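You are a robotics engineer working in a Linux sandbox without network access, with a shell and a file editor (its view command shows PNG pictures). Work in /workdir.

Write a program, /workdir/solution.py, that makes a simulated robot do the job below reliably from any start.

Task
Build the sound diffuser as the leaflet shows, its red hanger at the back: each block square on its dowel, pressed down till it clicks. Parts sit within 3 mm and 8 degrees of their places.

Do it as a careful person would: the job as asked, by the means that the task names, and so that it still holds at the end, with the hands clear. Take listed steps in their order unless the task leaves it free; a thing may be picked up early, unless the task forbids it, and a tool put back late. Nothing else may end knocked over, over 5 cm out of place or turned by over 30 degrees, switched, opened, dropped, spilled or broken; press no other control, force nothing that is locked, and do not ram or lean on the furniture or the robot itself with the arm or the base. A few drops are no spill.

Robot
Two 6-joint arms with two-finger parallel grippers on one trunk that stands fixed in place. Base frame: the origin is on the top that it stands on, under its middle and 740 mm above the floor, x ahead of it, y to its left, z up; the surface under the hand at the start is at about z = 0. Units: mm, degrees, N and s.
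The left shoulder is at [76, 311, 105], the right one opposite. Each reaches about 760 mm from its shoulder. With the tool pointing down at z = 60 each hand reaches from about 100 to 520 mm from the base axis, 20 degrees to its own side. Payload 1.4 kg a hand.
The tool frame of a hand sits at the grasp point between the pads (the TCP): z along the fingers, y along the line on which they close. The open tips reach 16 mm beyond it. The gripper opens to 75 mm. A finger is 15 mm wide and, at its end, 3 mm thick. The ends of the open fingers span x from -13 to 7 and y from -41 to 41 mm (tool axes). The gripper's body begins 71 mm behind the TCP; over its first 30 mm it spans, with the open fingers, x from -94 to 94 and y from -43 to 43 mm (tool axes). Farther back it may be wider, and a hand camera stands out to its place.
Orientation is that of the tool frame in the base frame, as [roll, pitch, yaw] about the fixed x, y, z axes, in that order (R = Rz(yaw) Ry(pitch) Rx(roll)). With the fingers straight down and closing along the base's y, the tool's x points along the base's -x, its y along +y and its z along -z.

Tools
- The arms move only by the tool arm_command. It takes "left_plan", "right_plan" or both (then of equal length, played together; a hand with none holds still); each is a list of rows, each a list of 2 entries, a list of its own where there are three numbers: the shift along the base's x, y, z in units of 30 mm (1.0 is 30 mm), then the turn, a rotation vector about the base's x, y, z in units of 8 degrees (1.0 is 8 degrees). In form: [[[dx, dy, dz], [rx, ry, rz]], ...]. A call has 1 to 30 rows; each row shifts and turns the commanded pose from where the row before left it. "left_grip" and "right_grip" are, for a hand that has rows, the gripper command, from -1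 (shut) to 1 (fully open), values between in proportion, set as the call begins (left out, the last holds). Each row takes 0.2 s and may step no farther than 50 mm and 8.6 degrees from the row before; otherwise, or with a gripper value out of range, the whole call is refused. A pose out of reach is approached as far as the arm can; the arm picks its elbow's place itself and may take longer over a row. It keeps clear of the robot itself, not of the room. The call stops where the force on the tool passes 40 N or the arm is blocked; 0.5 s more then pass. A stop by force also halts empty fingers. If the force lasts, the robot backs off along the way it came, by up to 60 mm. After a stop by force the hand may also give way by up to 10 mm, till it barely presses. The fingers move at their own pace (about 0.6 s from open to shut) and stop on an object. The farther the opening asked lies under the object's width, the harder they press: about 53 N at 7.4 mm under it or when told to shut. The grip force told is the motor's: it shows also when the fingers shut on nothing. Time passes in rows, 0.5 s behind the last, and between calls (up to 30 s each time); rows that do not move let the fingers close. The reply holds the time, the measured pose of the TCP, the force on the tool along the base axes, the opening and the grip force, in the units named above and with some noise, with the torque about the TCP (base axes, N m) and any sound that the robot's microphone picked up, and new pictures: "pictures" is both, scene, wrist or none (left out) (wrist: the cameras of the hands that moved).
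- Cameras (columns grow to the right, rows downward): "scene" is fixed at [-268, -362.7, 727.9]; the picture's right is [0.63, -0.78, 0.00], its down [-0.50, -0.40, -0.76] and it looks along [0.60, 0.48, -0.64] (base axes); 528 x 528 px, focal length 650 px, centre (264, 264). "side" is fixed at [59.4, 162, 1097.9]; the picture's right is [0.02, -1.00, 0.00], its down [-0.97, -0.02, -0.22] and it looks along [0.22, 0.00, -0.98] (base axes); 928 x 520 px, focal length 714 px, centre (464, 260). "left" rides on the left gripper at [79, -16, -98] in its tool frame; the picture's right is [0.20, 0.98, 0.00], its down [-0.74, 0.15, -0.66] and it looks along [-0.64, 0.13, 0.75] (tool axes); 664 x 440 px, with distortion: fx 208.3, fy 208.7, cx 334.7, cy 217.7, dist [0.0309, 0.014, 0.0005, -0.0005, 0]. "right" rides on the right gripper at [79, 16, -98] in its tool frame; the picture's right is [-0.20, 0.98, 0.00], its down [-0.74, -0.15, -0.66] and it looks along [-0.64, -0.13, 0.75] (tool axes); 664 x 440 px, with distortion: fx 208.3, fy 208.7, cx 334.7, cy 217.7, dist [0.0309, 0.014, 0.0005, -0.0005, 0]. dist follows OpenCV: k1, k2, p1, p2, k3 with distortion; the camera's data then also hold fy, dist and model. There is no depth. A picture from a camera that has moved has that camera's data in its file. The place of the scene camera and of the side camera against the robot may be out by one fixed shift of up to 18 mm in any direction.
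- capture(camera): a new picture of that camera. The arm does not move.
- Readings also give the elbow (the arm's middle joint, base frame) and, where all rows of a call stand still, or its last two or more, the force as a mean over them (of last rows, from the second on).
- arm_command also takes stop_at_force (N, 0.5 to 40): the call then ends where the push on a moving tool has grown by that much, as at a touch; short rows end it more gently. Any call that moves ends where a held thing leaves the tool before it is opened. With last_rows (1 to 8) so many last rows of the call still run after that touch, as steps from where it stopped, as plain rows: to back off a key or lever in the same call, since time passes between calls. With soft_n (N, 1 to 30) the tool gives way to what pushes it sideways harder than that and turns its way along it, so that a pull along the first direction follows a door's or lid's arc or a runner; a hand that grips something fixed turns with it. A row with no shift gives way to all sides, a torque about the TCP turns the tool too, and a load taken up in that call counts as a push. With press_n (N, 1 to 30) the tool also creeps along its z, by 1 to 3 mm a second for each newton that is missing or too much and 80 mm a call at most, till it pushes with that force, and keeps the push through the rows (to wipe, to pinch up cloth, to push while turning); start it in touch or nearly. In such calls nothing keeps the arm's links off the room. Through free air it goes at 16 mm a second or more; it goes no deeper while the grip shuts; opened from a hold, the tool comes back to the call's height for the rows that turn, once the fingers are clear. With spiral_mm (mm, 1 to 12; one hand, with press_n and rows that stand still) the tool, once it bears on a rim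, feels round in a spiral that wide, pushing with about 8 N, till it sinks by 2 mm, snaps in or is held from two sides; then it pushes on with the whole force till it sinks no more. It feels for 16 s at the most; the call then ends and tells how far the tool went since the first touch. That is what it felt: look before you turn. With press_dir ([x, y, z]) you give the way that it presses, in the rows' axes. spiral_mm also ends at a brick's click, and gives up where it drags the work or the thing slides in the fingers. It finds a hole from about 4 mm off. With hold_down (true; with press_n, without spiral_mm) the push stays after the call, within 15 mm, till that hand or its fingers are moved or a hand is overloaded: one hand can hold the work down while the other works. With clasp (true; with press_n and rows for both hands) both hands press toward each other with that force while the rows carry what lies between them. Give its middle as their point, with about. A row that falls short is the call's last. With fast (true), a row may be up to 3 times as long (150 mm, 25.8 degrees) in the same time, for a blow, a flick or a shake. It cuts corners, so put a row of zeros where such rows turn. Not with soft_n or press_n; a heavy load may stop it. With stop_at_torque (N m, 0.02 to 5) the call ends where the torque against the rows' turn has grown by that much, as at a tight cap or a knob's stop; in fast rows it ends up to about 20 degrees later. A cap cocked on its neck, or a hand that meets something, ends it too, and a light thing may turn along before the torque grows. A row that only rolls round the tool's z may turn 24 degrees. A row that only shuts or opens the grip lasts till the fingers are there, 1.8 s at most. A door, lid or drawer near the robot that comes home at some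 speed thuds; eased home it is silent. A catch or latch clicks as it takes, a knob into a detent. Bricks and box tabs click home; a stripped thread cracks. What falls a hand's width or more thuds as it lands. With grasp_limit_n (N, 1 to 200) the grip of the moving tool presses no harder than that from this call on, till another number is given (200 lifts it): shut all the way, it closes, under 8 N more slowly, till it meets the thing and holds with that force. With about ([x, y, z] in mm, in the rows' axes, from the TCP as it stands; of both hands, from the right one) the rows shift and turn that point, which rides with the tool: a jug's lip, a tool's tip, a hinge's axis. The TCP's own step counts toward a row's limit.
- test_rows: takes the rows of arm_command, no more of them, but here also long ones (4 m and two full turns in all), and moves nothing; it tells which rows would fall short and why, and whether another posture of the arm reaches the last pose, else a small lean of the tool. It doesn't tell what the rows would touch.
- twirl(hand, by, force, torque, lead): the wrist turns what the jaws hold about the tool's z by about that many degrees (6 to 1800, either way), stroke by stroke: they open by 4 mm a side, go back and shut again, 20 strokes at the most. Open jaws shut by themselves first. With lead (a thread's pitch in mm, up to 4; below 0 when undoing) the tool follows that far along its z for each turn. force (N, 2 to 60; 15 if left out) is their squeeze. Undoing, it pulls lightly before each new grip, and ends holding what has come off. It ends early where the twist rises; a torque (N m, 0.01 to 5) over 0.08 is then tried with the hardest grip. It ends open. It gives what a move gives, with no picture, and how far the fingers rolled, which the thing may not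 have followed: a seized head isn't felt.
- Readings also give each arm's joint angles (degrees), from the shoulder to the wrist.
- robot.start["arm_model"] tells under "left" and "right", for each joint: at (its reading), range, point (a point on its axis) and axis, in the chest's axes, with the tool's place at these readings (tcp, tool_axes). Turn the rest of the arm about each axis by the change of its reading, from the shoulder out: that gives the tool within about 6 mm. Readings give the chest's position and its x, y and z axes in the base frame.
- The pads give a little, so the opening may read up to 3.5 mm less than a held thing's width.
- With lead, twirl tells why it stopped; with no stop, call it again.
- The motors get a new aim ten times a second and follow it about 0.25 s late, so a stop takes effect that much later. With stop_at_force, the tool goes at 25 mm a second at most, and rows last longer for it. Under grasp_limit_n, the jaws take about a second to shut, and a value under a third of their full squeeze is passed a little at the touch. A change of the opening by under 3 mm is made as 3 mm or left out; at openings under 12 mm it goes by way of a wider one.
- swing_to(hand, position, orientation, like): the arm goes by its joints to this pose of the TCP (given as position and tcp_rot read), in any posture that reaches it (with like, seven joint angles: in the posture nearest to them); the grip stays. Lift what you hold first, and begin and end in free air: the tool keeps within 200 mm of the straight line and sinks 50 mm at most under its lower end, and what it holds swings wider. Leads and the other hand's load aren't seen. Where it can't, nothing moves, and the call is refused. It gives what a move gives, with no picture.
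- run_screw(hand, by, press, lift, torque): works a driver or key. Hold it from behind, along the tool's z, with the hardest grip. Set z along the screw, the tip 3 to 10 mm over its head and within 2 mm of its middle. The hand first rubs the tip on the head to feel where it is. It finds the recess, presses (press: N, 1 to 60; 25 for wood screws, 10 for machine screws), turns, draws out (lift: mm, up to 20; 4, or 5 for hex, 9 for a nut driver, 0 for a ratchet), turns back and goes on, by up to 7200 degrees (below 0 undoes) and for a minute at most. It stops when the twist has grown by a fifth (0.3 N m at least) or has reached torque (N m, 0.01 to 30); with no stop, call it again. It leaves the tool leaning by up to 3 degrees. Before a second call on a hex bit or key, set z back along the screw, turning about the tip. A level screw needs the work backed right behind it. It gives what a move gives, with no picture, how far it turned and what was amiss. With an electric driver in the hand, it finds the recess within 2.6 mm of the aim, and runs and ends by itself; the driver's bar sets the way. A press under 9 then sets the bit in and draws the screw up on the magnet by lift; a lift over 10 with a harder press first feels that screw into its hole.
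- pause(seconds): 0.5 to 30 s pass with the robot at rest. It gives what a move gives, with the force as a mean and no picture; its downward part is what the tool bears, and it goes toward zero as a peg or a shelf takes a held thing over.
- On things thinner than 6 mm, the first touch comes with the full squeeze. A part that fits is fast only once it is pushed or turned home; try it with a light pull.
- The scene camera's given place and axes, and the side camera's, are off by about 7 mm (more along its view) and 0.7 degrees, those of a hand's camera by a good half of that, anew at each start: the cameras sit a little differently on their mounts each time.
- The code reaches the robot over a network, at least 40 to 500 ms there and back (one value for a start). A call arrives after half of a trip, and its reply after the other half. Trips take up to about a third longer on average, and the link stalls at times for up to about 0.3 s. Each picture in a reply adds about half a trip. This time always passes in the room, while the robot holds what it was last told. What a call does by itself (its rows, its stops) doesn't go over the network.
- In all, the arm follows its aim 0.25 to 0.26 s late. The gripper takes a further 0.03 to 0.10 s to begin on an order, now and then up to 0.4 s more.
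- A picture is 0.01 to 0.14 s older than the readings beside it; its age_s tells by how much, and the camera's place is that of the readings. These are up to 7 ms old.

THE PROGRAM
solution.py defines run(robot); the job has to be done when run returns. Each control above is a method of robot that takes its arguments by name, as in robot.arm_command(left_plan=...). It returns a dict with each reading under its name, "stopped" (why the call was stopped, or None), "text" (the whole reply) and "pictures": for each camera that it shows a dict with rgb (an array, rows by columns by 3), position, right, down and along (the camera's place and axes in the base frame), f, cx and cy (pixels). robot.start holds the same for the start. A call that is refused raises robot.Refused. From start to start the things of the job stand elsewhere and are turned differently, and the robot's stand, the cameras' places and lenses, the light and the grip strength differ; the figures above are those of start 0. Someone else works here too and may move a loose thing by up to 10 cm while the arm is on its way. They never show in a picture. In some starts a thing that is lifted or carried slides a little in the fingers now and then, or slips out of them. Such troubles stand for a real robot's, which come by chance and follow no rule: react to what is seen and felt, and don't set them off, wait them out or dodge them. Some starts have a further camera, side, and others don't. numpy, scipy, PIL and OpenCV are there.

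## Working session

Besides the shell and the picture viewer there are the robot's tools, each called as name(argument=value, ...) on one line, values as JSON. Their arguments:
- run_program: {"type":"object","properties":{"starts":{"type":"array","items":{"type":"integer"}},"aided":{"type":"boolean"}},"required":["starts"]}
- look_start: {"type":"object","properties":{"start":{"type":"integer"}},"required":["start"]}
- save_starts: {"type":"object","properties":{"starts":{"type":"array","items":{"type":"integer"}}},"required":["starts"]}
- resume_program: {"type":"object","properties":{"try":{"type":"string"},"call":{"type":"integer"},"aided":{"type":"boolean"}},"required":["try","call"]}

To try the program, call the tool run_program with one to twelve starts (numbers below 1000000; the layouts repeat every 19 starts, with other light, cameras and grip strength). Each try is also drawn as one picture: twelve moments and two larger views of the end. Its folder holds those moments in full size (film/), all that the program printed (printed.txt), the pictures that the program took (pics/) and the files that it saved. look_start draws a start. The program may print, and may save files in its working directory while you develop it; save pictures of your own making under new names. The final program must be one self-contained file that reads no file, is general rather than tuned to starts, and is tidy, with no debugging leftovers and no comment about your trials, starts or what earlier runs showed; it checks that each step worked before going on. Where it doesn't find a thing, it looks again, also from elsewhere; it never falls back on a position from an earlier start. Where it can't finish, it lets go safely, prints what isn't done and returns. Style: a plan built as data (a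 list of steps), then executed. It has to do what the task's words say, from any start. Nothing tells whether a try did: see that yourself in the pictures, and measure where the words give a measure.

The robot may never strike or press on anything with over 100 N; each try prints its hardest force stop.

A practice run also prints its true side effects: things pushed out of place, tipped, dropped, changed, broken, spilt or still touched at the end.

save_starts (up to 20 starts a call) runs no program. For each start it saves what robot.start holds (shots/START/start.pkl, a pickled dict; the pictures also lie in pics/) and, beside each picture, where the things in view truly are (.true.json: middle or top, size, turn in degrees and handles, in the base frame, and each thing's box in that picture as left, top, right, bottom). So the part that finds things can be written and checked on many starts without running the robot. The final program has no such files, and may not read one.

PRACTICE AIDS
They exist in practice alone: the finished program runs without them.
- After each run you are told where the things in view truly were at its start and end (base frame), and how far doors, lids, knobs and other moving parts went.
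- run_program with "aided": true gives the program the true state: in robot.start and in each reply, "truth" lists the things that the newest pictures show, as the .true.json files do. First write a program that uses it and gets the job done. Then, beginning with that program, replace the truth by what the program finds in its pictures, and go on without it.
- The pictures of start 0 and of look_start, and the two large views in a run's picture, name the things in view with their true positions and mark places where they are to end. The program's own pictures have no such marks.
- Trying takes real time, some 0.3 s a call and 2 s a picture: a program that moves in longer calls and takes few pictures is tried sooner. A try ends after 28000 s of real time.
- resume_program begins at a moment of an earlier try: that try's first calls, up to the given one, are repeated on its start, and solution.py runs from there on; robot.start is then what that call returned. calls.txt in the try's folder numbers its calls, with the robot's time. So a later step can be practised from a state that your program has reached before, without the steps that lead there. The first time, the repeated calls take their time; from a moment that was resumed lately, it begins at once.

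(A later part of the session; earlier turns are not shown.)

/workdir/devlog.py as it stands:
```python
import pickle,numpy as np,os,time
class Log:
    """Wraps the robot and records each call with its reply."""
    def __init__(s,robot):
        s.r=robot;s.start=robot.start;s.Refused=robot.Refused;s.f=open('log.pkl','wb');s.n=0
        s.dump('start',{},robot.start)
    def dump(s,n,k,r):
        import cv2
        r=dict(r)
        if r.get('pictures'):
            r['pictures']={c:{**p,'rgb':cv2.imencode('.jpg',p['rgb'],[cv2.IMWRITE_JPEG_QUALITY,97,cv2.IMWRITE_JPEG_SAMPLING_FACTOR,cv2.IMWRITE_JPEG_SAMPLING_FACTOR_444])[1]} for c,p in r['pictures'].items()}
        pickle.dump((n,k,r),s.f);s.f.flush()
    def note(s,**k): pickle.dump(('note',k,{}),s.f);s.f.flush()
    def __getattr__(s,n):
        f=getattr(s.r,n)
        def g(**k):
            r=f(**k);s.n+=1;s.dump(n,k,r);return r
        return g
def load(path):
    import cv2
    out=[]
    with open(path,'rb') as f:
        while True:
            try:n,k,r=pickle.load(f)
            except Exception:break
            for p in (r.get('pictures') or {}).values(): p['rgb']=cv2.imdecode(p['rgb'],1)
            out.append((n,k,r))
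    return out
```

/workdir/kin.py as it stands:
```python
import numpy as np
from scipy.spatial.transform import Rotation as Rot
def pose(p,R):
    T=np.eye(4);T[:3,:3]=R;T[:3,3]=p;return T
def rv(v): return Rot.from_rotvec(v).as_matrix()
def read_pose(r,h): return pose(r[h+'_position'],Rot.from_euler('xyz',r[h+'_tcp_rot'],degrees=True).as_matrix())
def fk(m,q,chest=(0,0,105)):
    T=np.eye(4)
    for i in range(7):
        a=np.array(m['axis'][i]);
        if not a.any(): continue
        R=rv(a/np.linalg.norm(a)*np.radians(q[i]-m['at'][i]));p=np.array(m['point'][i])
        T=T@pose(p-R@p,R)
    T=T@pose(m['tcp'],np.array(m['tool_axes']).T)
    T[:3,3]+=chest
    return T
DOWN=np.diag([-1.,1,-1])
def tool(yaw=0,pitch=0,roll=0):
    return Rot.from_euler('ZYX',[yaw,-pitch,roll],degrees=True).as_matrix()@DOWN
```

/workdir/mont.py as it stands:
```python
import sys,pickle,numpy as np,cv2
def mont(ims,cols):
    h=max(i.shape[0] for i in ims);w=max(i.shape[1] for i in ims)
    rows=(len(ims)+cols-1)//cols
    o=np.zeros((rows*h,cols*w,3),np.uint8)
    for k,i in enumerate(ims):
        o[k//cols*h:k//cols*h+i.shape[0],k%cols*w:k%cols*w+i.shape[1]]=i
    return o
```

View /workdir/tmp/a.png

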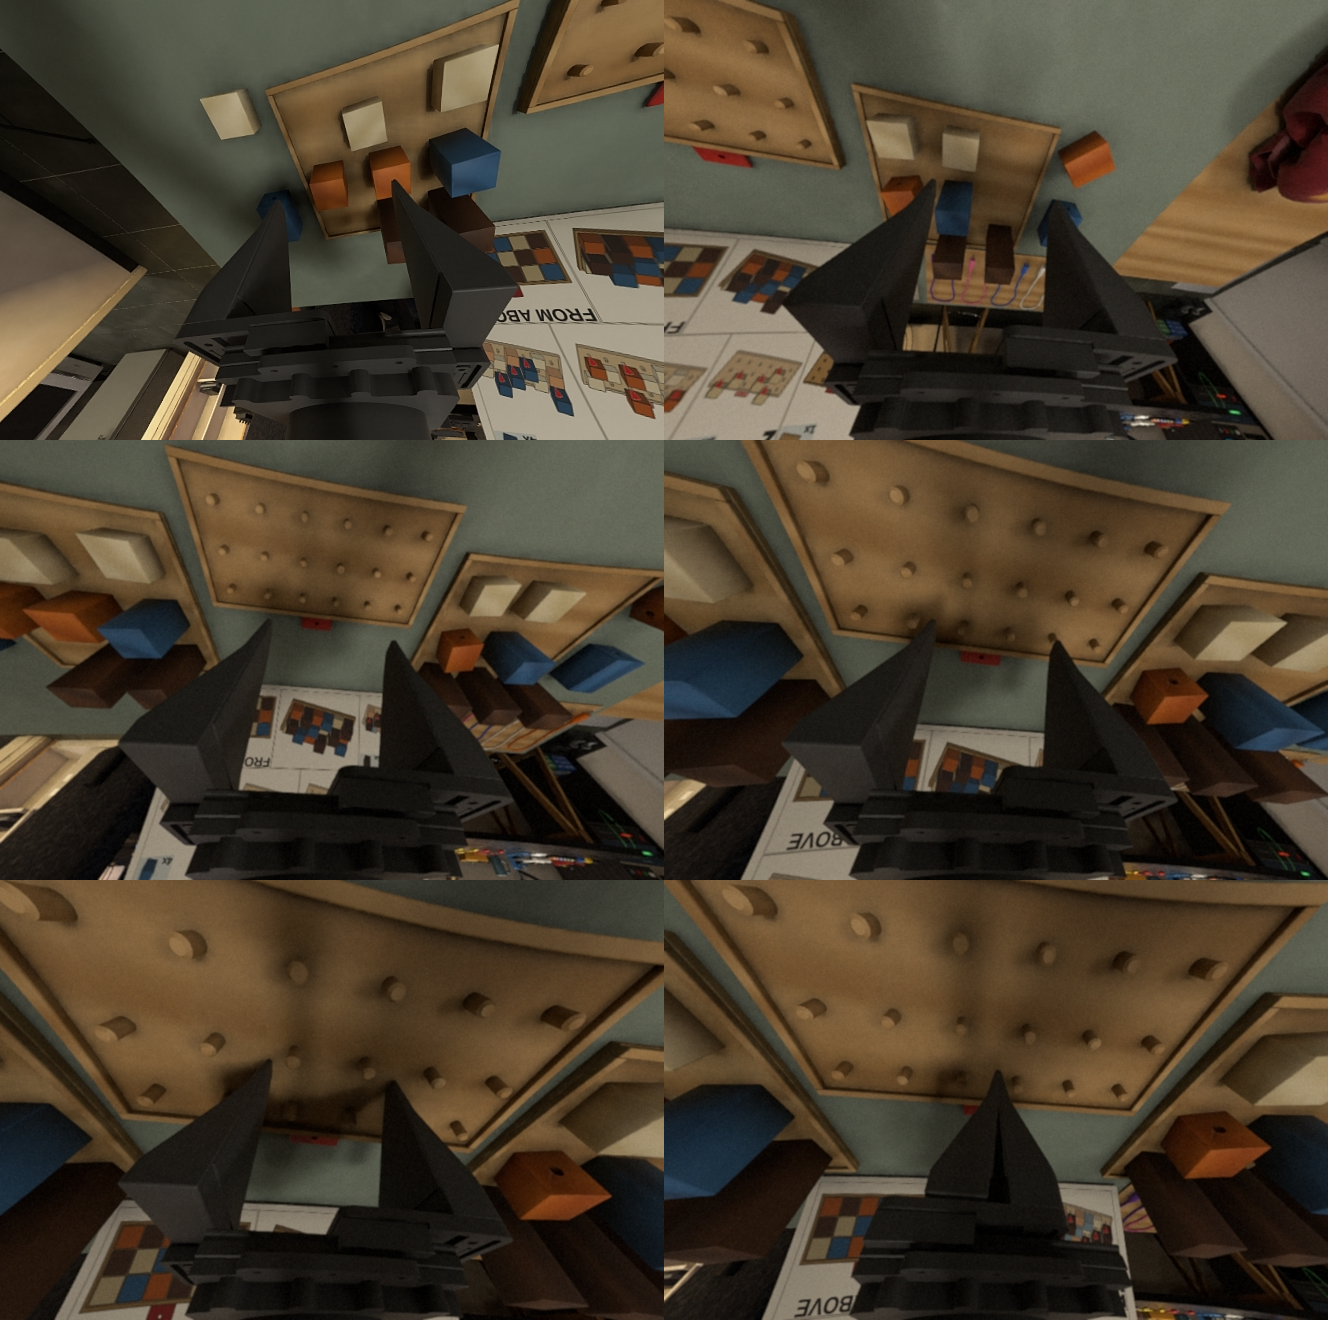

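```bash
cd /workdir
python3 -c "
from kin import *;from devlog import load
np.set_printoptions(precision=2,suppress=True,linewidth=200)
L=load('runs/003_start0/log.pkl');M=L[0][2]['arm_model']
for n,k,r in L[:14]+L[-7:-2]:
  for h in ('left',):
    T=fk(M[h],r[h+'_joint angles'],r['chest position']);U=read_pose(r,h)
    print(h,T[:3,3]-U[:3,3],np.degrees(Rot.from_matrix(T[:3,:3]@U[:3,:3].T).as_rotvec()))
    if h in r['pictures']:
      p=r['pictures'][h];C=pose(p['position'],np.array([p['right'],p['down'],p['along']]).T);print('cam',(np.linalg.inv(U)@C)[:3].T.ravel()*[100,100,100,100,100,100,100,100,100,1,1,1])
import pickle
for s in (0,1,5):
 M=pickle.load(open(f'shots/{s}/start.pkl','rb'))['arm_model']
 for h in M:
  m=M[h];q=[0,0,0,90,0,90,0];T=np.eye(4);o=[]
  for i in range(7):
    a=np.array(m['axis'][i]);p=np.array(m['point'][i])
    if not a.any():continue
    o.append((T[:3,:3]@p+T[:3,3],T[:3,:3]@a))
    R=rv(a/np.linalg.norm(a)*np.radians(q[i]-m['at'][i]));T=T@pose(p-R@p,R)
  print(h,*[f'{a}{b}' for a,b in o]);print(fk(m,q,(0,0,0))[:3].T.ravel())
"
```

```text
left [-0.3  -0.48 -0.21] [-0.01 -0.02  0.  ]
cam [ 20.25  97.93  -0.17 -73.91  15.17 -65.62 -64.24  13.41  75.45  78.27 -16.29 -97.85]
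left [ 0.05  0.02 -0.27] [0.   0.02 0.  ]
left [ 0.01 -0.    0.25] [-0.04  0.06  0.  ]
left [-0.09 -0.    0.15] [-0.04  0.06  0.  ]
left [-0.09 -0.    0.05] [-0.04  0.06  0.  ]
left [-0.31  0.14  0.54] [ 0.07 -0.06 -0.  ]
cam [ 20.34  97.91  -0.11 -73.94  15.28 -65.59 -64.19  13.41  75.5   78.44 -16.04 -98.02]
left [-0.12 -0.04  0.24] [ 0.02  0.03 -0.  ]
left [-0.03 -0.39  0.04] [ 0.02  0.03 -0.1 ]
left [ 0.05 -0.1   0.21] [ 0.07  0.04 -0.1 ]
left [-0.46 -0.25  0.07] [ 0.01  0.02 -0.09]
cam [ 20.23  97.94  -0.14 -73.96  15.18 -65.57 -64.19  13.38  75.51  78.44 -15.75 -97.74]
left [-0.16  0.12  0.21] [0.09 0.01 0.  ]
cam [ 20.34  97.91  -0.14 -73.98  15.27 -65.53 -64.13  13.43  75.55  78.26 -15.92 -98.2 ]
left [ 0.23 -0.24  0.15] [-0.06 -0.11  0.  ]
cam [ 20.23  97.93  -0.02 -73.91  15.25 -65.62 -64.26  13.29  75.46  78.06 -16.09 -97.76]
left [-0.35  0.05 -0.25] [0.01 0.07 0.01]
cam [ 20.22  97.94  -0.04 -73.93  15.23 -65.59 -64.23  13.28  75.49  78.02 -15.92 -97.89]
left [-0.08  0.02  0.04] [-0.02  0.04  0.1 ]
left [ 0.09 -0.36  0.05] [-0.03 -0.08  0.  ]
cam [ 20.19  97.95   0.01 -73.94  15.25 -65.59 -64.23  13.24  75.49  78.66 -15.78 -98.04]
left [-0.3  -0.01  0.19] [-0.04 -0.03  0.  ]
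cam [ 20.23  97.93   0.06 -73.89  15.29 -65.64 -64.28  13.23  75.46  79.21 -15.89 -98.12]
left [-0.06 -0.07  0.29] [-0.04  0.    0.  ]
cam [ 20.36  97.91  -0.06 -73.99  15.35 -65.5  -64.12  13.38  75.57  78.41 -15.76 -97.84]
left [-0.08 -0.29  0.11] [-0.03 -0.   -0.1 ]
cam [ 20.28  97.92  -0.2  -73.92  15.17 -65.61 -64.21  13.44  75.46  78.32 -16.36 -98.02]
left [ 0.27  0.05 -0.24] [ 0.02 -0.02  0.  ]
cam [ 20.24  97.93  -0.15 -73.85  15.17 -65.69 -64.31  13.41  75.39  78.22 -16.6  -97.86]
left [ 60.  300.  -40.9][ 0.  0. -1.] [ 80.06 299.98   0.  ][-0.  1.  0.] [ 80.01 299.96 263.98][-0.  1.  0.] [325.04 300.   324.04][-0.  1. -0.] [399.06 300.07 363.48][ 0. -0.  1.] [434.35 300.05 324.01][-1. -0. -0.]
[  0.     0.    -1.    -0.     1.    -0.     1.     0.     0.   565.34 300.03 280.05]
right [  60.  -300.   -40.9][0. 0. 1.] [  80.   -299.98   -0.  ][0. 1. 0.] [  79.98 -300.01  264.01][ 0.  1. -0.] [ 324.93 -299.94  324.03][ 0.  1. -0.] [ 398.86 -299.98  363.6 ][ 0. -0. -1.] [ 434.25 -300.    324.09][ 1. -0.  0.]
[   0.      0.     -1.     -0.      1.     -0.      1.     -0.      0.    565.24 -299.97  280.07]
left [ 60.  300.  -40.9][ 0.  0. -1.] [ 80.03 299.96   0.  ][-0.  1.  0.] [ 80.02 299.96 264.06][-0.  1. -0.] [325.03 299.96 324.04][-0.  1. -0.] [399.03 299.99 363.53][0. 0. 1.] [434.34 300.08 324.01][-1.  0.  0.]
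[ -0.    -0.    -1.    -0.     1.    -0.     1.    -0.    -0.   565.38 300.05 280.  ]
right [  60.  -300.   -40.9][0. 0. 1.] [  80.   -299.94    0.  ][-0.  1.  0.] [  79.93 -299.95  264.05][-0.  1.  0.] [ 325.01 -300.    324.04][-0.  1. -0.] [ 399.06 -299.97  363.48][ 0. -0. -1.] [ 434.33 -299.95  323.96][ 1. -0.  0.]
[  -0.     -0.     -1.      0.      1.     -0.      1.     -0.      0.    565.32 -300.01  280.  ]
left [ 60.  300.  -40.9][ 0.  0. -1.] [ 80.03 299.98   0.  ][-0.  1.  0.] [ 80.03 299.98 264.  ][-0.  1. -0.] [324.96 299.96 324.09][-0.  1. -0.] [398.99 300.01 363.59][-0. -0.  1.] [434.27 300.04 324.09][-1.  0. -0.]
[  0.     0.    -1.     0.     1.     0.     1.    -0.     0.   565.27 300.06 280.13]
right [  60.  -300.   -40.9][0. 0. 1.] [  80.   -299.94   -0.  ][0. 1. 0.] [  79.93 -299.96  264.05][ 0.  1. -0.] [ 324.96 -299.96  323.94][ 0.  1. -0.] [ 398.9  -300.04  363.5 ][-0. -0. -1.] [ 434.18 -300.07  323.98][ 1. -0. -0.]
[  -0.     -0.     -1.      0.      1.      0.      1.     -0.     -0.    565.18 -300.04  279.94]
```

```bash
cd /workdir; cat > zoom.py <<'E'
import sys,cv2,numpy as np
def zoom(im,x0,y0,x1,y1,s=3,g=1.5):
    c=cv2.resize(im[y0:y1,x0:x1],None,fx=s,fy=s,interpolation=cv2.INTER_CUBIC)
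    return np.clip(c*g,0,255).astype('u1')
E
python3 -c "
from mont import *;from zoom import *
d='runs/003_start0/pics/'
cv2.imwrite('tmp/a.png',np.vstack([zoom(cv2.imread(d+'051_left.png'),100,0,600,260),zoom(cv2.imread(d+'056_left.png'),100,0,600,260)]))
"
```

```text
(no output)
```

View /workdir/tmp/a.png

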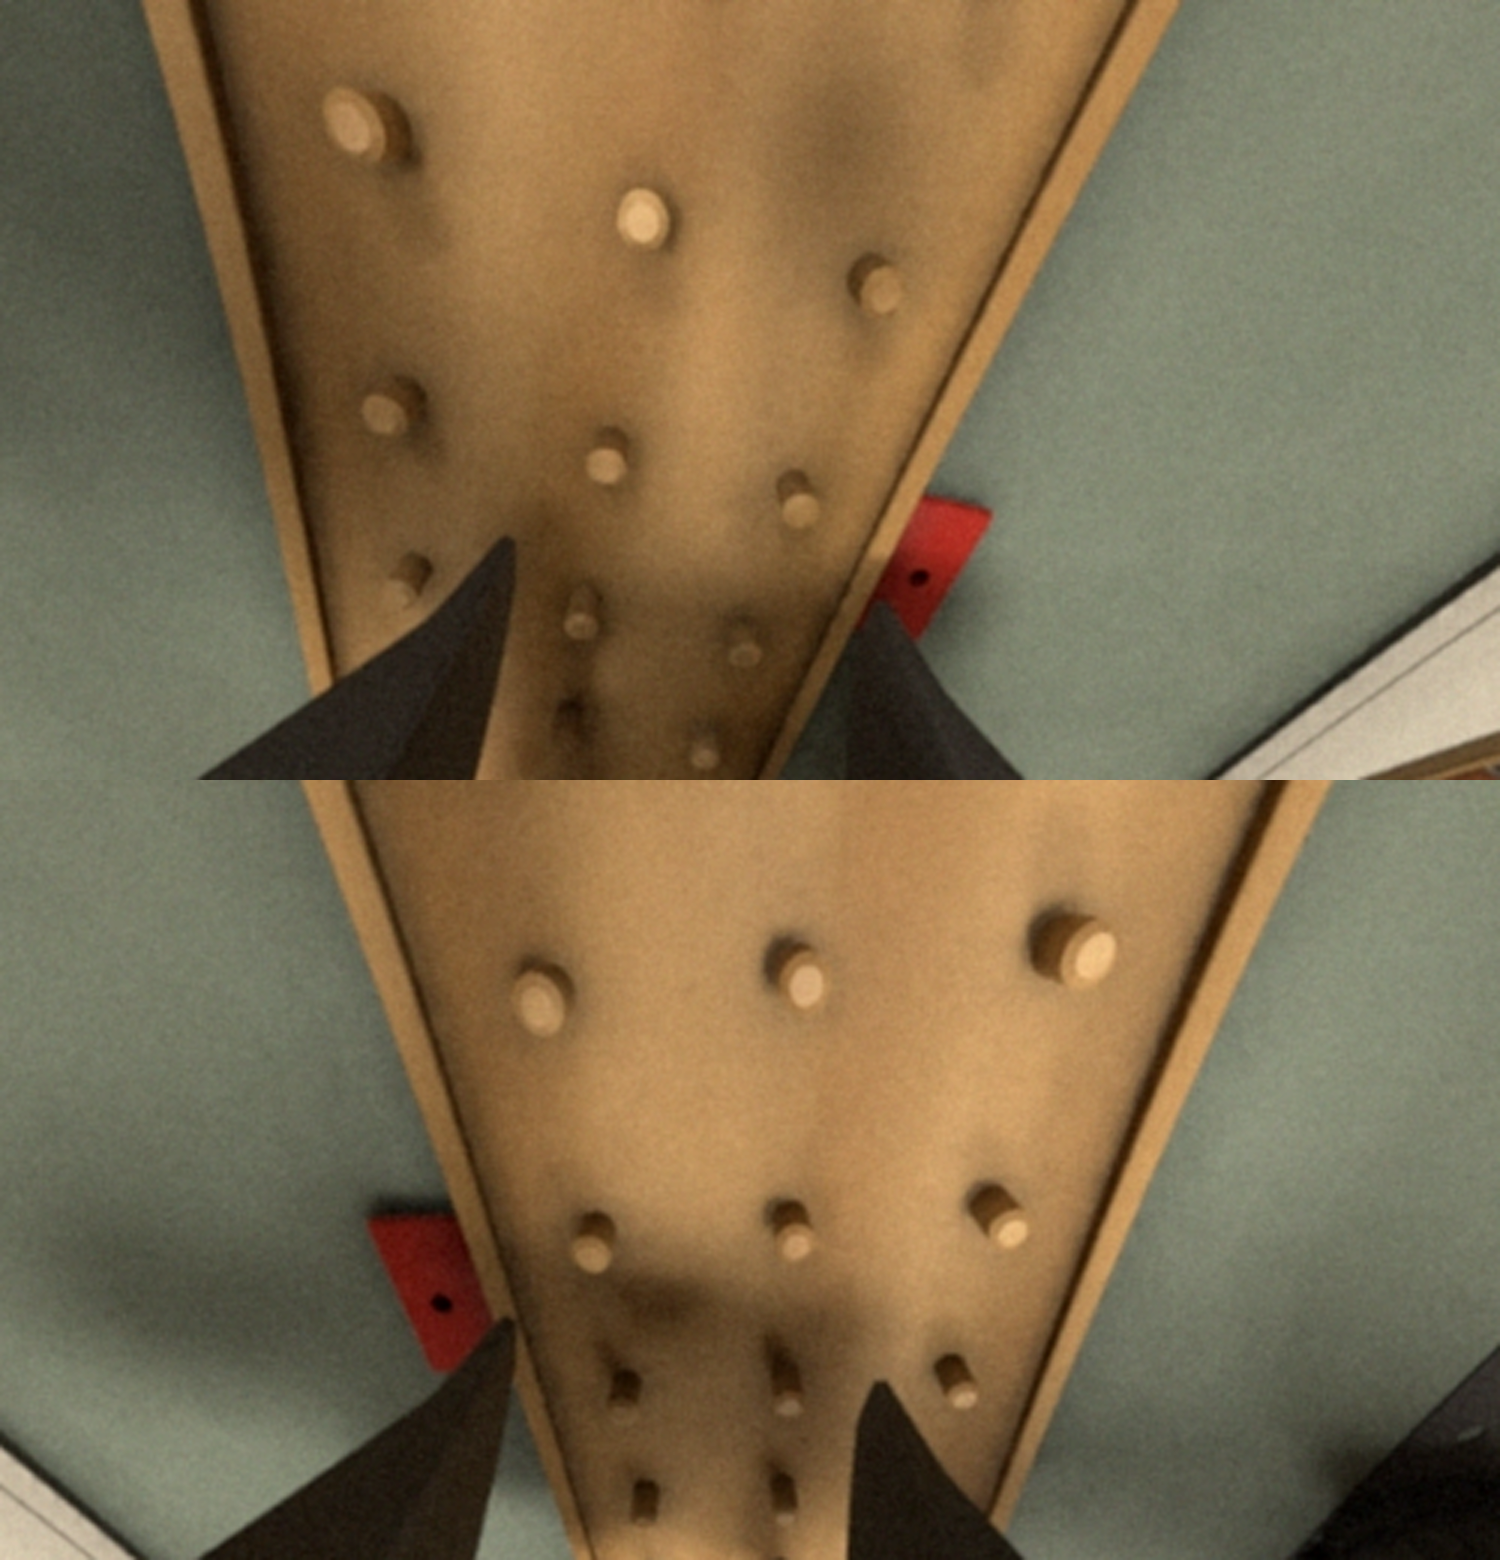

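```bash
cd /workdir; cat > base.py <<'E'
import numpy as np
from scipy.spatial.transform import Rotation
HANDS=('left','right')
def rigid(p=(0,0,0),R=np.eye(3)):
    p,R=np.asarray(p,float),np.asarray(R,float)
    T=np.zeros(np.broadcast_shapes(p.shape[:-1],R.shape[:-2])+(4,4))
    T[...,:3,:3],T[...,:3,3],T[...,3,3]=R,p,1
    return T
def spin(axis,deg):
    a=np.radians(np.asarray(deg,float));c,s=np.cos(a),np.sin(a)
    i,j=(axis+1)%3,(axis+2)%3
    R=np.zeros(a.shape+(3,3));R[...,axis,axis]=1
    R[...,i,i],R[...,j,j],R[...,j,i],R[...,i,j]=c,c,s,-s
    return R
def inv(T):
    Rt=np.swapaxes(T[...,:3,:3],-1,-2)
    return rigid(-(Rt@T[...,:3,3,None])[...,0],Rt)
def apply(T,P): return P@np.swapaxes(T[...,:3,:3],-1,-2)+(T[...,None,:3,3] if T.ndim>2 else T[:3,3])
def rotvec(R): return Rotation.from_matrix(R).as_rotvec(degrees=True)
def turn(v): return Rotation.from_rotvec(v,degrees=True).as_matrix()
DOWN=np.diag([-1.,1,-1])
def tool(p,yaw=0,tilt=0,roll=0): return rigid(p,spin(2,yaw)@spin(1,-np.asarray(tilt,float))@spin(0,roll)@DOWN)
BASE={'left':np.array([60.,300,105]),'right':np.array([60.,-300,105])}
LINKS=np.array([[0,0,0],[20,0,0],[0,0,264],[245,0,60],[74,0,0],[0,0,0.]])
AXES=(2,1,1,1,2,0)
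FLANGE=rigid((166.3,0,-44),spin(1,90))
LIMIT=np.array([[-145,145],[-88,118],[-88,85],[-88,88],[-88,88],[-118,118]],float)
def frames(hand,q):
    T,out=rigid(BASE[hand]),[]
    for i in range(6):
        T=T@rigid(LINKS[i],spin(AXES[i],q[...,i]));out.append(T)
    return out+[T@FLANGE]
def fk(hand,q): return frames(hand,np.asarray(q,float))[-1]
def ik(hand,T):
    F=T@inv(FLANGE);w=F[...,:3,3]-BASE[hand]
    q0=np.degrees(np.arctan2(w[...,1],w[...,0]))
    R=spin(2,-q0)@F[...,:3,:3]
    q4=np.degrees(np.arcsin(np.clip(R[...,1,0],-1,1)))
    pitch=np.arctan2(-R[...,2,0],R[...,0,0])
    q5=np.degrees(np.arctan2(-R[...,1,2],R[...,1,1]))
    r=np.hypot(w[...,0],w[...,1])-20-74*np.cos(pitch);z=w[...,2]+74*np.sin(pitch)
    d=np.hypot(r,z);fore=np.hypot(245,60)
    with np.errstate(invalid='ignore'):
        q1=np.arctan2(r,z)-np.arccos((264**2+d*d-fore**2)/(2*264*d))
        bend=np.arccos((d*d-264**2-fore**2)/(2*264*fore))
    q2=bend-np.arctan2(245,60)
    return np.stack([q0,np.degrees(q1),np.degrees(q2),np.degrees(pitch-q1-q2),q4,q5],-1)
def slack(q): return np.nan_to_num(np.minimum(q-LIMIT[:,0],LIMIT[:,1]-q).min(-1),nan=-99)
def joints(r,hand):
    a=r[hand+'_joint angles'];s=-1 if hand=='left' else 1
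    return np.array([s*a[0],a[1],a[3]-90,a[4],-s*(a[5]-90),s*a[5+1]])
def read_pose(r,h): return rigid(r[h+'_position'],Rotation.from_euler('xyz',r[h+'_tcp_rot'],degrees=True).as_matrix())
class Arm:
    def __init__(s,robot,hand):
        s.robot,s.hand=robot,hand;s.r=robot.start;s.cmd=read_pose(s.r,hand)
    @property
    def pose(s): return read_pose(s.r,s.hand)
    def send(s,path,rest=2,**k):
        rows=[]
        for T in path:
            rows.append([((T[:3,3]-s.cmd[:3,3])/30).tolist(),(rotvec(T[:3,:3]@s.cmd[:3,:3].T)/8).tolist()]);s.cmd=T
        rows+=[[[0,0,0],[0,0,0]]]*rest
        while len(rows)>30:
            s.robot.arm_command(**{s.hand+'_plan':rows[:25]});rows=rows[25:]
        s.r=s.robot.arm_command(**{s.hand+'_plan':rows},**k)
        return s.r
    def line(s,T,step=25,**k):
        d=T[:3,3]-s.cmd[:3,3];w=rotvec(T[:3,:3]@s.cmd[:3,:3].T)
        n=int(max(1,np.ceil(np.linalg.norm(d)/step),np.ceil(np.linalg.norm(w)/8)))
        path=[rigid(s.cmd[:3,3]+d*t,turn(w*t)@s.cmd[:3,:3]) for t in np.arange(1,n+1)/n]
        assert slack(ik(s.hand,np.array(path))).min()>.5,ik(s.hand,np.array(path))
        return s.send(path,**k)
    def swing(s,T,**k):
        a,b=ik(s.hand,s.cmd),ik(s.hand,T);assert slack(b)>.5,b
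        for n in range(1,80):
            P=fk(s.hand,a+(b-a)*np.linspace(0,1,n+1)[:,None])
            if np.linalg.norm(np.diff(P[:,:3,3],axis=0),axis=1).max()<35 and np.linalg.norm(rotvec(P[1:,:3,:3]@np.swapaxes(P[:-1,:3,:3],1,2)),axis=1).max()<8:break
        return s.send(P[1:],**k)
E
cat > solution.py <<'E'
import sys,os
sys.path.insert(0,'/workdir')
from base import *
from devlog import Log
np.set_printoptions(precision=1,suppress=True,linewidth=200)
def run(robot):
    robot=Log(robot)
    P=[t for t in robot.start['truth'] if 'panel' in t['name']][0]['centre']
    rng=np.random.default_rng(0)
    A={h:Arm(robot,h) for h in HANDS}
    for h,N in (('left',22),('right',10)):
        a=A[h];sg=1 if h=='left' else -1
        a.line(rigid((0,0,35))@a.cmd)
        for p in [(270,sg*480,165),(290,sg*350,165)] if h=='left' else [(300,-300,165),(290,-150,165)]:
            a.swing(tool(p,0,3),rest=5,pictures='wrist')
        n=0
        while n<N:
            T=tool((P[0]+rng.uniform(-40,70),P[1]+rng.uniform(-110,110),rng.uniform(130,190)),rng.uniform(-100,100),rng.uniform(-10,30),rng.uniform(-20,20))
            q=ik(h,T)
            if not slack(q)>4 or q[2]<-60:continue
            c=apply(T,np.array([79,0,-98.]));d=T[:3,:3]@[-.3,0,.95];hit=c-d*c[2]/d[2]
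            if np.hypot(*(hit-P)[:2])>70:continue
            q0=ik(h,a.cmd);path=fk(h,q0+(q-q0)*np.linspace(0,1,20)[:,None])
            if path[:,2,3].min()<122 or path[:,0,3].max()>420:continue
            r=a.swing(T,rest=5,pictures='wrist');n+=1
            print(h,q,joints(r,h)-q,a.pose[:3,3]-T[:3,3],r[h+'_wrist_force'],r['stopped'])
        a.swing(tool((250,sg*450,165),0,3))
E
python3 -c "
from base import *;from devlog import load
np.set_printoptions(precision=2,suppress=True,linewidth=200)
L=load('runs/003_start0/log.pkl')
for n,k,r in L[7:9]+L[-5:-2]:
  for h in HANDS:
    U=read_pose(r,h);print(joints(r,h),ik(h,U)-joints(r,h))
"
```

```text
[34.3  6.8 -3.3 87.4  0.5 34. ] [ 0.08  0.03 -0.06  0.02 -0.02 -0.02]
[ 28.3  18.4 -15.6  87.4   0.7  26.7] [-0.06 -0.05  0.01  0.02  0.06 -0.06]
[34.3  6.8 -3.4 87.4  0.5 34. ] [ 0.07 -0.01  0.02 -0.01 -0.08 -0.03]
[-5.6 10.2 -4.5 85.9  0.4 -5. ] [ 0.04  0.09 -0.13  0.07 -0.04 -0.05]
[-22.2   9.2  20.3  59.8   0.1 -19.7] [-0.03  0.03  0.01 -0.03  0.04 -0.03]
[-5.7 10.  -4.3 85.8  0.4 -5.5] [ 0.11 -0.07 -0.03  0.04 -0.04  0.01]
[-17.7   5.9  24.6  59.7   0.2 -59.9] [ 0.03 -0.   -0.    0.01  0.04 -0.07]
[-5.7 10.  -4.3 85.8  0.4 -5.5] [ 0.11 -0.07 -0.03  0.04 -0.04  0.01]
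[-16.1   0.6  30.   59.7   0.2 -93.6] [-0.02 -0.06 -0.02  0.09 -0.02 -0.02]
[-5.7 10.  -4.3 85.8  0.4 -5.5] [ 0.09 -0.09 -0.    0.04 -0.04 -0.01]
```

run_program(starts=[9,6], aided=true)

```text
start 9: the program crashed; ended at 0 s after 0 calls; force stops 0; side effects: none; picture: runs/004_start9/film.png
truly, at the start (base frame, mm): diffuser panel middle [311.0, 82.0, 14.0], turned -76.0 degrees; brown diffuser block middle [436.0, 511.0, 20.0], turned -176.0 degrees; brown diffuser block middle [439.0, -131.0, 51.0], turned -84.0 degrees; brown diffuser block middle [439.0, 365.0, 51.0], turned -86.0 degrees; brown diffuser block middle [439.0, -205.0, 51.0], turned -94.0 degrees; brown diffuser block middle [439.0, 291.0, 51.0], turned -93.0 degrees; blue diffuser block middle [439.0, -279.0, 41.0], turned -85.0 degrees; blue diffuser block middle [351.0, 426.0, 26.0], turned -22.0 degrees; blue diffuser block middle [365.0, -131.0, 41.0], turned -86.0 degrees; blue diffuser block middle [365.0, 365.0, 41.0], turned -86.0 degrees; orange diffuser block middle [365.0, -205.0, 31.0], turned -90.0 degrees; orange diffuser block middle [365.0, 291.0, 31.0], turned -93.0 degrees; orange diffuser block middle [443.0, -368.0, 20.0], turned 62.0 degrees; orange diffuser block middle [334.0, 530.0, 20.0], turned -114.0 degrees; cream diffuser block middle [291.0, -131.0, 21.0], turned -91.0 degrees; cream diffuser block middle [291.0, 365.0, 21.0], turned -90.0 degrees
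truly, at the end (base frame, mm): diffuser panel middle [311.0, 82.0, 14.0], turned -76.0 degrees; brown diffuser block middle [436.0, 511.0, 20.0], turned -176.0 degrees; brown diffuser block middle [439.0, -131.0, 51.0], turned -84.0 degrees; brown diffuser block middle [439.0, 365.0, 51.0], turned -86.0 degrees; brown diffuser block middle [439.0, -205.0, 51.0], turned -94.0 degrees; brown diffuser block middle [439.0, 291.0, 51.0], turned -93.0 degrees; blue diffuser block middle [439.0, -279.0, 41.0], turned -85.0 degrees; blue diffuser block middle [351.0, 426.0, 26.0], turned -22.0 degrees; blue diffuser block middle [365.0, -131.0, 41.0], turned -86.0 degrees; blue diffuser block middle [365.0, 365.0, 41.0], turned -86.0 degrees; orange diffuser block middle [365.0, -205.0, 31.0], turned -90.0 degrees; orange diffuser block middle [365.0, 291.0, 31.0], turned -93.0 degrees; orange diffuser block middle [443.0, -368.0, 20.0], turned 62.0 degrees; orange diffuser block middle [334.0, 530.0, 20.0], turned -114.0 degrees; cream diffuser block middle [291.0, -131.0, 21.0], turned -91.0 degrees; cream diffuser block middle [291.0, 365.0, 21.0], turned -90.0 degrees
Traceback (most recent call last):
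  File "solution.py", line 13, in run
    a.line(rigid((0,0,35))@a.cmd)
    ~~~~~~^^^^^^^^^^^^^^^^^^^^^^^
  File "/workdir/base.py", line 71, in line
    assert slack(ik(s.hand,np.array(path))).min()>.5,ik(s.hand,np.array(path))
           ^^^^^^^^^^^^^^^^^^^^^^^^^^^^^^^^^^^^^^^^^
AssertionError: [[ -0.6  25.5 -18.2  83.2  -0.6  -0.8]
 [ -0.6  26.2 -23.2  87.6  -0.6  -0.8]]

start 6: the program crashed; ended at 0 s after 0 calls; force stops 0; side effects: none; picture: runs/004_start6/film.png
truly, at the start (base frame, mm): diffuser panel middle [340.0, 53.0, 14.0], turned 14.0 degrees; brown diffuser block middle [439.0, 439.0, 51.0], turned -88.0 degrees; brown diffuser block middle [438.0, -130.0, 51.0], turned 87.0 degrees; brown diffuser block middle [439.0, 365.0, 51.0], turned -86.0 degrees; brown diffuser block middle [426.0, -196.0, 51.0], turned -93.0 degrees; brown diffuser block middle [439.0, 291.0, 51.0], turned -93.0 degrees; blue diffuser block middle [471.0, -362.0, 20.0], turned 179.0 degrees; blue diffuser block middle [308.0, 523.0, 20.0], turned 42.0 degrees; blue diffuser block middle [351.0, -123.0, 41.0], turned -85.0 degrees; blue diffuser block middle [349.0, 358.0, 26.0], turned 20.0 degrees; orange diffuser block middle [334.0, -253.0, 26.0], turned 77.0 degrees; orange diffuser block middle [365.0, 291.0, 31.0], turned -93.0 degrees; orange diffuser block middle [359.0, -355.0, 20.0], turned 104.0 degrees; orange diffuser block middle [291.0, 439.0, 31.0], turned -93.0 degrees; cream diffuser block middle [277.0, -124.0, 21.0], turned -90.0 degrees; cream diffuser block middle [291.0, 365.0, 21.0], turned -90.0 degrees
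truly, at the end (base frame, mm): diffuser panel middle [340.0, 53.0, 14.0], turned 14.0 degrees; brown diffuser block middle [439.0, 439.0, 51.0], turned -88.0 degrees; brown diffuser block middle [438.0, -130.0, 51.0], turned 87.0 degrees; brown diffuser block middle [439.0, 365.0, 51.0], turned -86.0 degrees; brown diffuser block middle [426.0, -196.0, 51.0], turned -93.0 degrees; brown diffuser block middle [439.0, 291.0, 51.0], turned -93.0 degrees; blue diffuser block middle [471.0, -362.0, 20.0], turned 179.0 degrees; blue diffuser block middle [308.0, 523.0, 20.0], turned 42.0 degrees; blue diffuser block middle [351.0, -123.0, 41.0], turned -85.0 degrees; blue diffuser block middle [349.0, 358.0, 26.0], turned 20.0 degrees; orange diffuser block middle [334.0, -253.0, 26.0], turned 77.0 degrees; orange diffuser block middle [365.0, 291.0, 31.0], turned -93.0 degrees; orange diffuser block middle [359.0, -355.0, 20.0], turned 104.0 degrees; orange diffuser block middle [291.0, 439.0, 31.0], turned -93.0 degrees; cream diffuser block middle [277.0, -124.0, 21.0], turned -90.0 degrees; cream diffuser block middle [291.0, 365.0, 21.0], turned -90.0 degrees
Traceback (most recent call last):
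  File "solution.py", line 13, in run
    a.line(rigid((0,0,35))@a.cmd)
    ~~~~~~^^^^^^^^^^^^^^^^^^^^^^^
  File "/workdir/base.py", line 71, in line
    assert slack(ik(s.hand,np.array(path))).min()>.5,ik(s.hand,np.array(path))
           ^^^^^^^^^^^^^^^^^^^^^^^^^^^^^^^^^^^^^^^^^
AssertionError: [[ -0.5  25.3 -17.9  83.2  -0.6  -0.8]
 [ -0.5  26.  -23.   87.5  -0.6  -0.8]]
```

```bash
cd /workdir; sed -i 's/a.line(rigid((0,0,35))@a.cmd)/a.line(tool(a.cmd[:3,3]+(0,0,45),0,8))/; s/tool(p,0,3)/tool(p,0,5)/; s/165),0,3)/165),0,5)/' solution.py
```

```text
(no output)
```

run_program(starts=[9,6])

```text
start 9: the program crashed; ended at 0 s after 0 calls; force stops 0; side effects: none; picture: runs/005_start9/film.png
truly, at the start (base frame, mm): diffuser panel middle [311.0, 82.0, 14.0], turned -76.0 degrees; brown diffuser block middle [436.0, 511.0, 20.0], turned -176.0 degrees; brown diffuser block middle [439.0, -131.0, 51.0], turned -84.0 degrees; brown diffuser block middle [439.0, 365.0, 51.0], turned -86.0 degrees; brown diffuser block middle [439.0, -205.0, 51.0], turned -94.0 degrees; brown diffuser block middle [439.0, 291.0, 51.0], turned -93.0 degrees; blue diffuser block middle [439.0, -279.0, 41.0], turned -85.0 degrees; blue diffuser block middle [351.0, 426.0, 26.0], turned -22.0 degrees; blue diffuser block middle [365.0, -131.0, 41.0], turned -86.0 degrees; blue diffuser block middle [365.0, 365.0, 41.0], turned -86.0 degrees; orange diffuser block middle [365.0, -205.0, 31.0], turned -90.0 degrees; orange diffuser block middle [365.0, 291.0, 31.0], turned -93.0 degrees; orange diffuser block middle [443.0, -368.0, 20.0], turned 62.0 degrees; orange diffuser block middle [334.0, 530.0, 20.0], turned -114.0 degrees; cream diffuser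 block middle [291.0, -131.0, 21.0], turned -91.0 degrees; cream diffuser block middle [291.0, 365.0, 21.0], turned -90.0 degrees
truly, at the end (base frame, mm): diffuser panel middle [311.0, 82.0, 14.0], turned -76.0 degrees; brown diffuser block middle [436.0, 511.0, 20.0], turned -176.0 degrees; brown diffuser block middle [439.0, -131.0, 51.0], turned -84.0 degrees; brown diffuser block middle [439.0, 365.0, 51.0], turned -86.0 degrees; brown diffuser block middle [439.0, -205.0, 51.0], turned -94.0 degrees; brown diffuser block middle [439.0, 291.0, 51.0], turned -93.0 degrees; blue diffuser block middle [439.0, -279.0, 41.0], turned -85.0 degrees; blue diffuser block middle [351.0, 426.0, 26.0], turned -22.0 degrees; blue diffuser block middle [365.0, -131.0, 41.0], turned -86.0 degrees; blue diffuser block middle [365.0, 365.0, 41.0], turned -86.0 degrees; orange diffuser block middle [365.0, -205.0, 31.0], turned -90.0 degrees; orange diffuser block middle [365.0, 291.0, 31.0], turned -93.0 degrees; orange diffuser block middle [443.0, -368.0, 20.0], turned 62.0 degrees; orange diffuser block middle [334.0, 530.0, 20.0], turned -114.0 degrees; cream diffuser block middle [291.0, -131.0, 21.0], turned -91.0 degrees; cream diffuser block middle [291.0, 365.0, 21.0], turned -90.0 degrees
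Traceback (most recent call last):
  File "solution.py", line 8, in run
    P=[t for t in robot.start['truth'] if 'panel' in t['name']][0]['centre']
                  ~~~~~~~~~~~^^^^^^^^^
KeyError: 'truth'

start 6: the program crashed; ended at 0 s after 0 calls; force stops 0; side effects: none; picture: runs/005_start6/film.png
truly, at the start (base frame, mm): diffuser panel middle [340.0, 53.0, 14.0], turned 14.0 degrees; brown diffuser block middle [439.0, 439.0, 51.0], turned -88.0 degrees; brown diffuser block middle [438.0, -130.0, 51.0], turned 87.0 degrees; brown diffuser block middle [439.0, 365.0, 51.0], turned -86.0 degrees; brown diffuser block middle [426.0, -196.0, 51.0], turned -93.0 degrees; brown diffuser block middle [439.0, 291.0, 51.0], turned -93.0 degrees; blue diffuser block middle [471.0, -362.0, 20.0], turned 179.0 degrees; blue diffuser block middle [308.0, 523.0, 20.0], turned 42.0 degrees; blue diffuser block middle [351.0, -123.0, 41.0], turned -85.0 degrees; blue diffuser block middle [349.0, 358.0, 26.0], turned 20.0 degrees; orange diffuser block middle [334.0, -253.0, 26.0], turned 77.0 degrees; orange diffuser block middle [365.0, 291.0, 31.0], turned -93.0 degrees; orange diffuser block middle [359.0, -355.0, 20.0], turned 104.0 degrees; orange diffuser block middle [291.0, 439.0, 31.0], turned -93.0 degrees; cream diffuser block middle [277.0, -124.0, 21.0], turned -90.0 degrees; cream diffuser block middle [291.0, 365.0, 21.0], turned -90.0 degrees
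truly, at the end (base frame, mm): diffuser panel middle [340.0, 53.0, 14.0], turned 14.0 degrees; brown diffuser block middle [439.0, 439.0, 51.0], turned -88.0 degrees; brown diffuser block middle [438.0, -130.0, 51.0], turned 87.0 degrees; brown diffuser block middle [439.0, 365.0, 51.0], turned -86.0 degrees; brown diffuser block middle [426.0, -196.0, 51.0], turned -93.0 degrees; brown diffuser block middle [439.0, 291.0, 51.0], turned -93.0 degrees; blue diffuser block middle [471.0, -362.0, 20.0], turned 179.0 degrees; blue diffuser block middle [308.0, 523.0, 20.0], turned 42.0 degrees; blue diffuser block middle [351.0, -123.0, 41.0], turned -85.0 degrees; blue diffuser block middle [349.0, 358.0, 26.0], turned 20.0 degrees; orange diffuser block middle [334.0, -253.0, 26.0], turned 77.0 degrees; orange diffuser block middle [365.0, 291.0, 31.0], turned -93.0 degrees; orange diffuser block middle [359.0, -355.0, 20.0], turned 104.0 degrees; orange diffuser block middle [291.0, 439.0, 31.0], turned -93.0 degrees; cream diffuser block middle [277.0, -124.0, 21.0], turned -90.0 degrees; cream diffuser block middle [291.0, 365.0, 21.0], turned -90.0 degrees
Traceback (most recent call last):
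  File "solution.py", line 8, in run
    P=[t for t in robot.start['truth'] if 'panel' in t['name']][0]['centre']
                  ~~~~~~~~~~~^^^^^^^^^
KeyError: 'truth'
```

run_program(starts=[9], aided=true)

```text
start 9: the program ran to its end; ended at 144 s after 40 calls; force stops 0; side effects: none; picture: runs/006_start9/film.png
truly, at the start (base frame, mm): diffuser panel middle [311.0, 82.0, 14.0], turned -76.0 degrees; brown diffuser block middle [436.0, 511.0, 20.0], turned -176.0 degrees; brown diffuser block middle [439.0, -131.0, 51.0], turned -84.0 degrees; brown diffuser block middle [439.0, 365.0, 51.0], turned -86.0 degrees; brown diffuser block middle [439.0, -205.0, 51.0], turned -94.0 degrees; brown diffuser block middle [439.0, 291.0, 51.0], turned -93.0 degrees; blue diffuser block middle [439.0, -279.0, 41.0], turned -85.0 degrees; blue diffuser block middle [351.0, 426.0, 26.0], turned -22.0 degrees; blue diffuser block middle [365.0, -131.0, 41.0], turned -86.0 degrees; blue diffuser block middle [365.0, 365.0, 41.0], turned -86.0 degrees; orange diffuser block middle [365.0, -205.0, 31.0], turned -90.0 degrees; orange diffuser block middle [365.0, 291.0, 31.0], turned -93.0 degrees; orange diffuser block middle [443.0, -368.0, 20.0], turned 62.0 degrees; orange diffuser block middle [334.0, 530.0, 20.0], turned -114.0 degrees; cream diffuser block middle [291.0, -131.0, 21.0], turned -91.0 degrees; cream diffuser block middle [291.0, 365.0, 21.0], turned -90.0 degrees
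truly, at the end (base frame, mm): diffuser panel middle [311.0, 82.0, 14.0], turned -76.0 degrees; brown diffuser block middle [436.0, 511.0, 20.0], turned -176.0 degrees; brown diffuser block middle [439.0, -131.0, 51.0], turned -84.0 degrees; brown diffuser block middle [439.0, 365.0, 51.0], turned -86.0 degrees; brown diffuser block middle [439.0, -205.0, 51.0], turned -94.0 degrees; brown diffuser block middle [439.0, 291.0, 51.0], turned -93.0 degrees; blue diffuser block middle [439.0, -279.0, 41.0], turned -85.0 degrees; blue diffuser block middle [351.0, 426.0, 26.0], turned -22.0 degrees; blue diffuser block middle [365.0, -131.0, 41.0], turned -86.0 degrees; blue diffuser block middle [365.0, 365.0, 41.0], turned -86.0 degrees; orange diffuser block middle [365.0, -205.0, 31.0], turned -90.0 degrees; orange diffuser block middle [365.0, 291.0, 31.0], turned -93.0 degrees; orange diffuser block middle [443.0, -368.0, 20.0], turned 62.0 degrees; orange diffuser block middle [334.0, 530.0, 20.0], turned -114.0 degrees; cream diffuser block middle [291.0, -131.0, 21.0], turned -91.0 degrees; cream diffuser block middle [291.0, 365.0, 21.0], turned -90.0 degrees
-13.1] [ 0.6 -0.9  1.   0.8 -0.8 -0.4] [-5.1  6.  -0.7] [-1.0, 1.2, -1.7] None
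left [-35.3  19.2 -17.6  80.   -1.8 -53.6] [-0.4 -1.3  1.4 -1.1  0.7  0.8] [-1.6  1.6  1.2] [-0.8, 0.8, -1.4] None
left [-36.1  13.1  -8.3  82.2   1.8  27.2] [ 0.3  1.  -0.6 -0.4 -0.7 -0.5] [ 3.  -3.2 -3.3] [1.5, -0.6, 0.3] None
left [-43.   -6.2   9.6  74.5  15.9 -98.6] [ 0.7  0.6 -0.4  0.3 -0.8  0.9] [ 0.4  0.7 -1.7] [0.6, 0.0, 0.4] None
left [-38.4   8.2   3.8  73.8  -7.3  25. ] [-0.2 -0.7  1.1  0.3  0.5 -0.2] [-4.4  4.2 -0.8] [-1.0, 0.7, -0.2] None
left [-29.7   9.1   2.4  69.2  -6.7 -82. ] [-0.3 -0.8  0.8  0.7 -0.2  0.8] [-7.4  2.2  0.8] [-1.9, 0.4, -0.8] None
left [-27.8   2.3   6.2  64.3  -8.2  22. ] [-0.2  1.2 -0.7  0.7  0.4 -0.4] [ 0.2 -0.3 -3.4] [0.8, -1.2, -0.1] None
left [-29.   -9.5  18.9  60.8   1.4 -40.2] [ 0.8  0.8 -0.6  0.6 -0.7  1. ] [ 1.   2.  -0.9] [1.0, -0.7, 1.3] None
left [-18.4  -5.5   7.2  83.3 -25.2  57.8] [-0.2 -0.6  1.  -0.3  0.5 -0.4] [-2.3  2.  -2.3] [-1.9, -0.9, -0.7] None
left [ -41.2    7.2   -3.2   74.     7.4 -109.1] [ 0.5 -1.   1.3  0.3 -0.7  0.9] [-4.8  6.  -2.2] [-0.4, 1.4, -0.9] None
left [-26.5  16.9 -10.5  81.  -16.5  68.7] [ 0.  -0.4  0.4 -0.3  0.5 -0. ] [0.1 1.5 0.4] [-1.2, -0.1, -0.5] None
left [-25.2  -4.   11.7  62.1 -15.3 -13.1] [ 0.1  0.8 -0.7  0.8 -0.9  1.1] [-0.5 -1.2 -0. ] [1.5, -1.2, 0.3] None
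right [ 51.7  23.7 -24.5  71.9   7.5  10. ] [-0.1 -1.5  1.8  0.3 -0.6  0.4] [-3.4 -7.5  0.9] [-1.6, -2.8, -2.0] None
right [ 47.6  25.5 -16.8  71.6  12.9  73.8] [ 0.4 -0.8 -0.9  0.3 -0.9 -0.5] [0.2 0.7 8.9] [-0.5, -0.5, 0.0] None
right [ 50.   20.8 -19.2  77.1  -2.7  35.6] [-0.4  0.9  1.1 -0.4  0.6  0.2] [ -0.4  -1.4 -10.2] [0.6, -1.0, 0.2] None
right [51.7  3.2  1.6 54.5  3.1 12.5] [-0.5  0.9 -1.   0.8 -0.6  0.4] [ 4.3 -1.8 -0.9] [1.3, 2.5, 0.7] None
right [ 43.5  38.  -44.2  81.5  16.8 -12.9] [ 0.3 -1.1  0.8 -0.5 -1.   0.4] [-1.  -0.7  4.1] [-2.4, -1.1, -1.0] None
right [ 50.1  14.1 -15.1  67.7   9.2 -22.4] [-0.3  0.8 -0.9  0.7  0.6  0.6] [ 0.2  0.6 -0.7] [0.6, 2.0, 1.4] None
right [ 41.4  27.6 -25.5  77.2   2.7  76.5] [ 0.4 -1.2  0.9 -0.5  0.4 -0.4] [-4.4  1.   4.3] [-1.6, 0.2, -1.2] None
right [ 54.7  27.5 -22.4  70.8   3.1 -38.8] [-0.3 -0.4 -0.1  0.  -0.   0.6] [ 1.5 -1.5  3.1] [-0.4, -0.6, -0.1] None
right [ 43.5  30.3 -22.3  65.4  10.9  55.3] [ 0.5 -0.8  0.5  0.7 -0.8 -0.4] [-4.4 -3.3  1.6] [-2.1, -1.9, -1.7] None
right [ 45.4  24.7 -27.5  74.8   9.7  -9.7] [-0.4  1.5  0.7 -0.5  0.4  0.3] [  2.4   0.1 -12.3] [0.1, -0.2, -0.6] None
```

```bash
cd /workdir; cat > vis0.py <<'E'
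from base import *
import cv2
class Cam:
    def __init__(s,p):
        s.rgb=p['rgb'];s.T=rigid(p['position'],Rotation.from_matrix(np.array([p['right'],p['down'],p['along']]).T).as_matrix())
        s.f=np.array([p['f'],p.get('fy',p['f'])]);s.c=np.array([p['cx'],p['cy']]);s.d=np.array(p.get('dist',np.zeros(5)))
    def pix(s,P):
        z=np.maximum(P[...,2],1);x,y=P[...,0]/z,P[...,1]/z;r=np.minimum(x*x+y*y,6);k1,k2,p1,p2,k3=s.d
        k=1+r*(k1+r*(k2+r*k3))
        return np.stack([x*k+2*p1*x*y+p2*(r+2*x*x),y*k+p1*(r+2*y*y)+2*p2*x*y],-1)*s.f+s.c
    def proj(s,P,T=None): return s.pix(apply(inv(s.T if T is None else T),P))
E
cat > t1.py <<'E'
from vis0 import *;from devlog import load;from mont import mont
L=load('runs/006_start9/log.pkl')
P=rigid((311,82,0),spin(2,-76))@rigid((0,-12.5,0))
ims=[]
for n,k,r in L[1:]:
    for h,p in r['pictures'].items():
        c=Cam(p);im=np.clip(c.rgb[:,:,::-1]*1.3,0,255).astype('u1').copy()
        t=np.linspace(-1,1,40)
        pts=np.concatenate([np.c_[133*t,t*0+s*71.5,t*0+18] for s in(-1,1)]+[np.c_[t*0+s*133,71.5*t,t*0+18] for s in(-1,1)]+[[[41*(i-2.5),41*(j-1),28] for i in range(6) for j in range(3)]])
        for u in c.proj(apply(P,pts)):
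            if abs(u).max()<2000:cv2.circle(im,tuple(np.round(u).astype(int)),1,(255,255,0),-1)
        ims.append(im[:300])
print(len(ims));cv2.imwrite('tmp/a.png',mont([ims[i] for i in (2,3,4,5,6,7,26,27)],2))
E
python3 t1.py
```

```text
36
```

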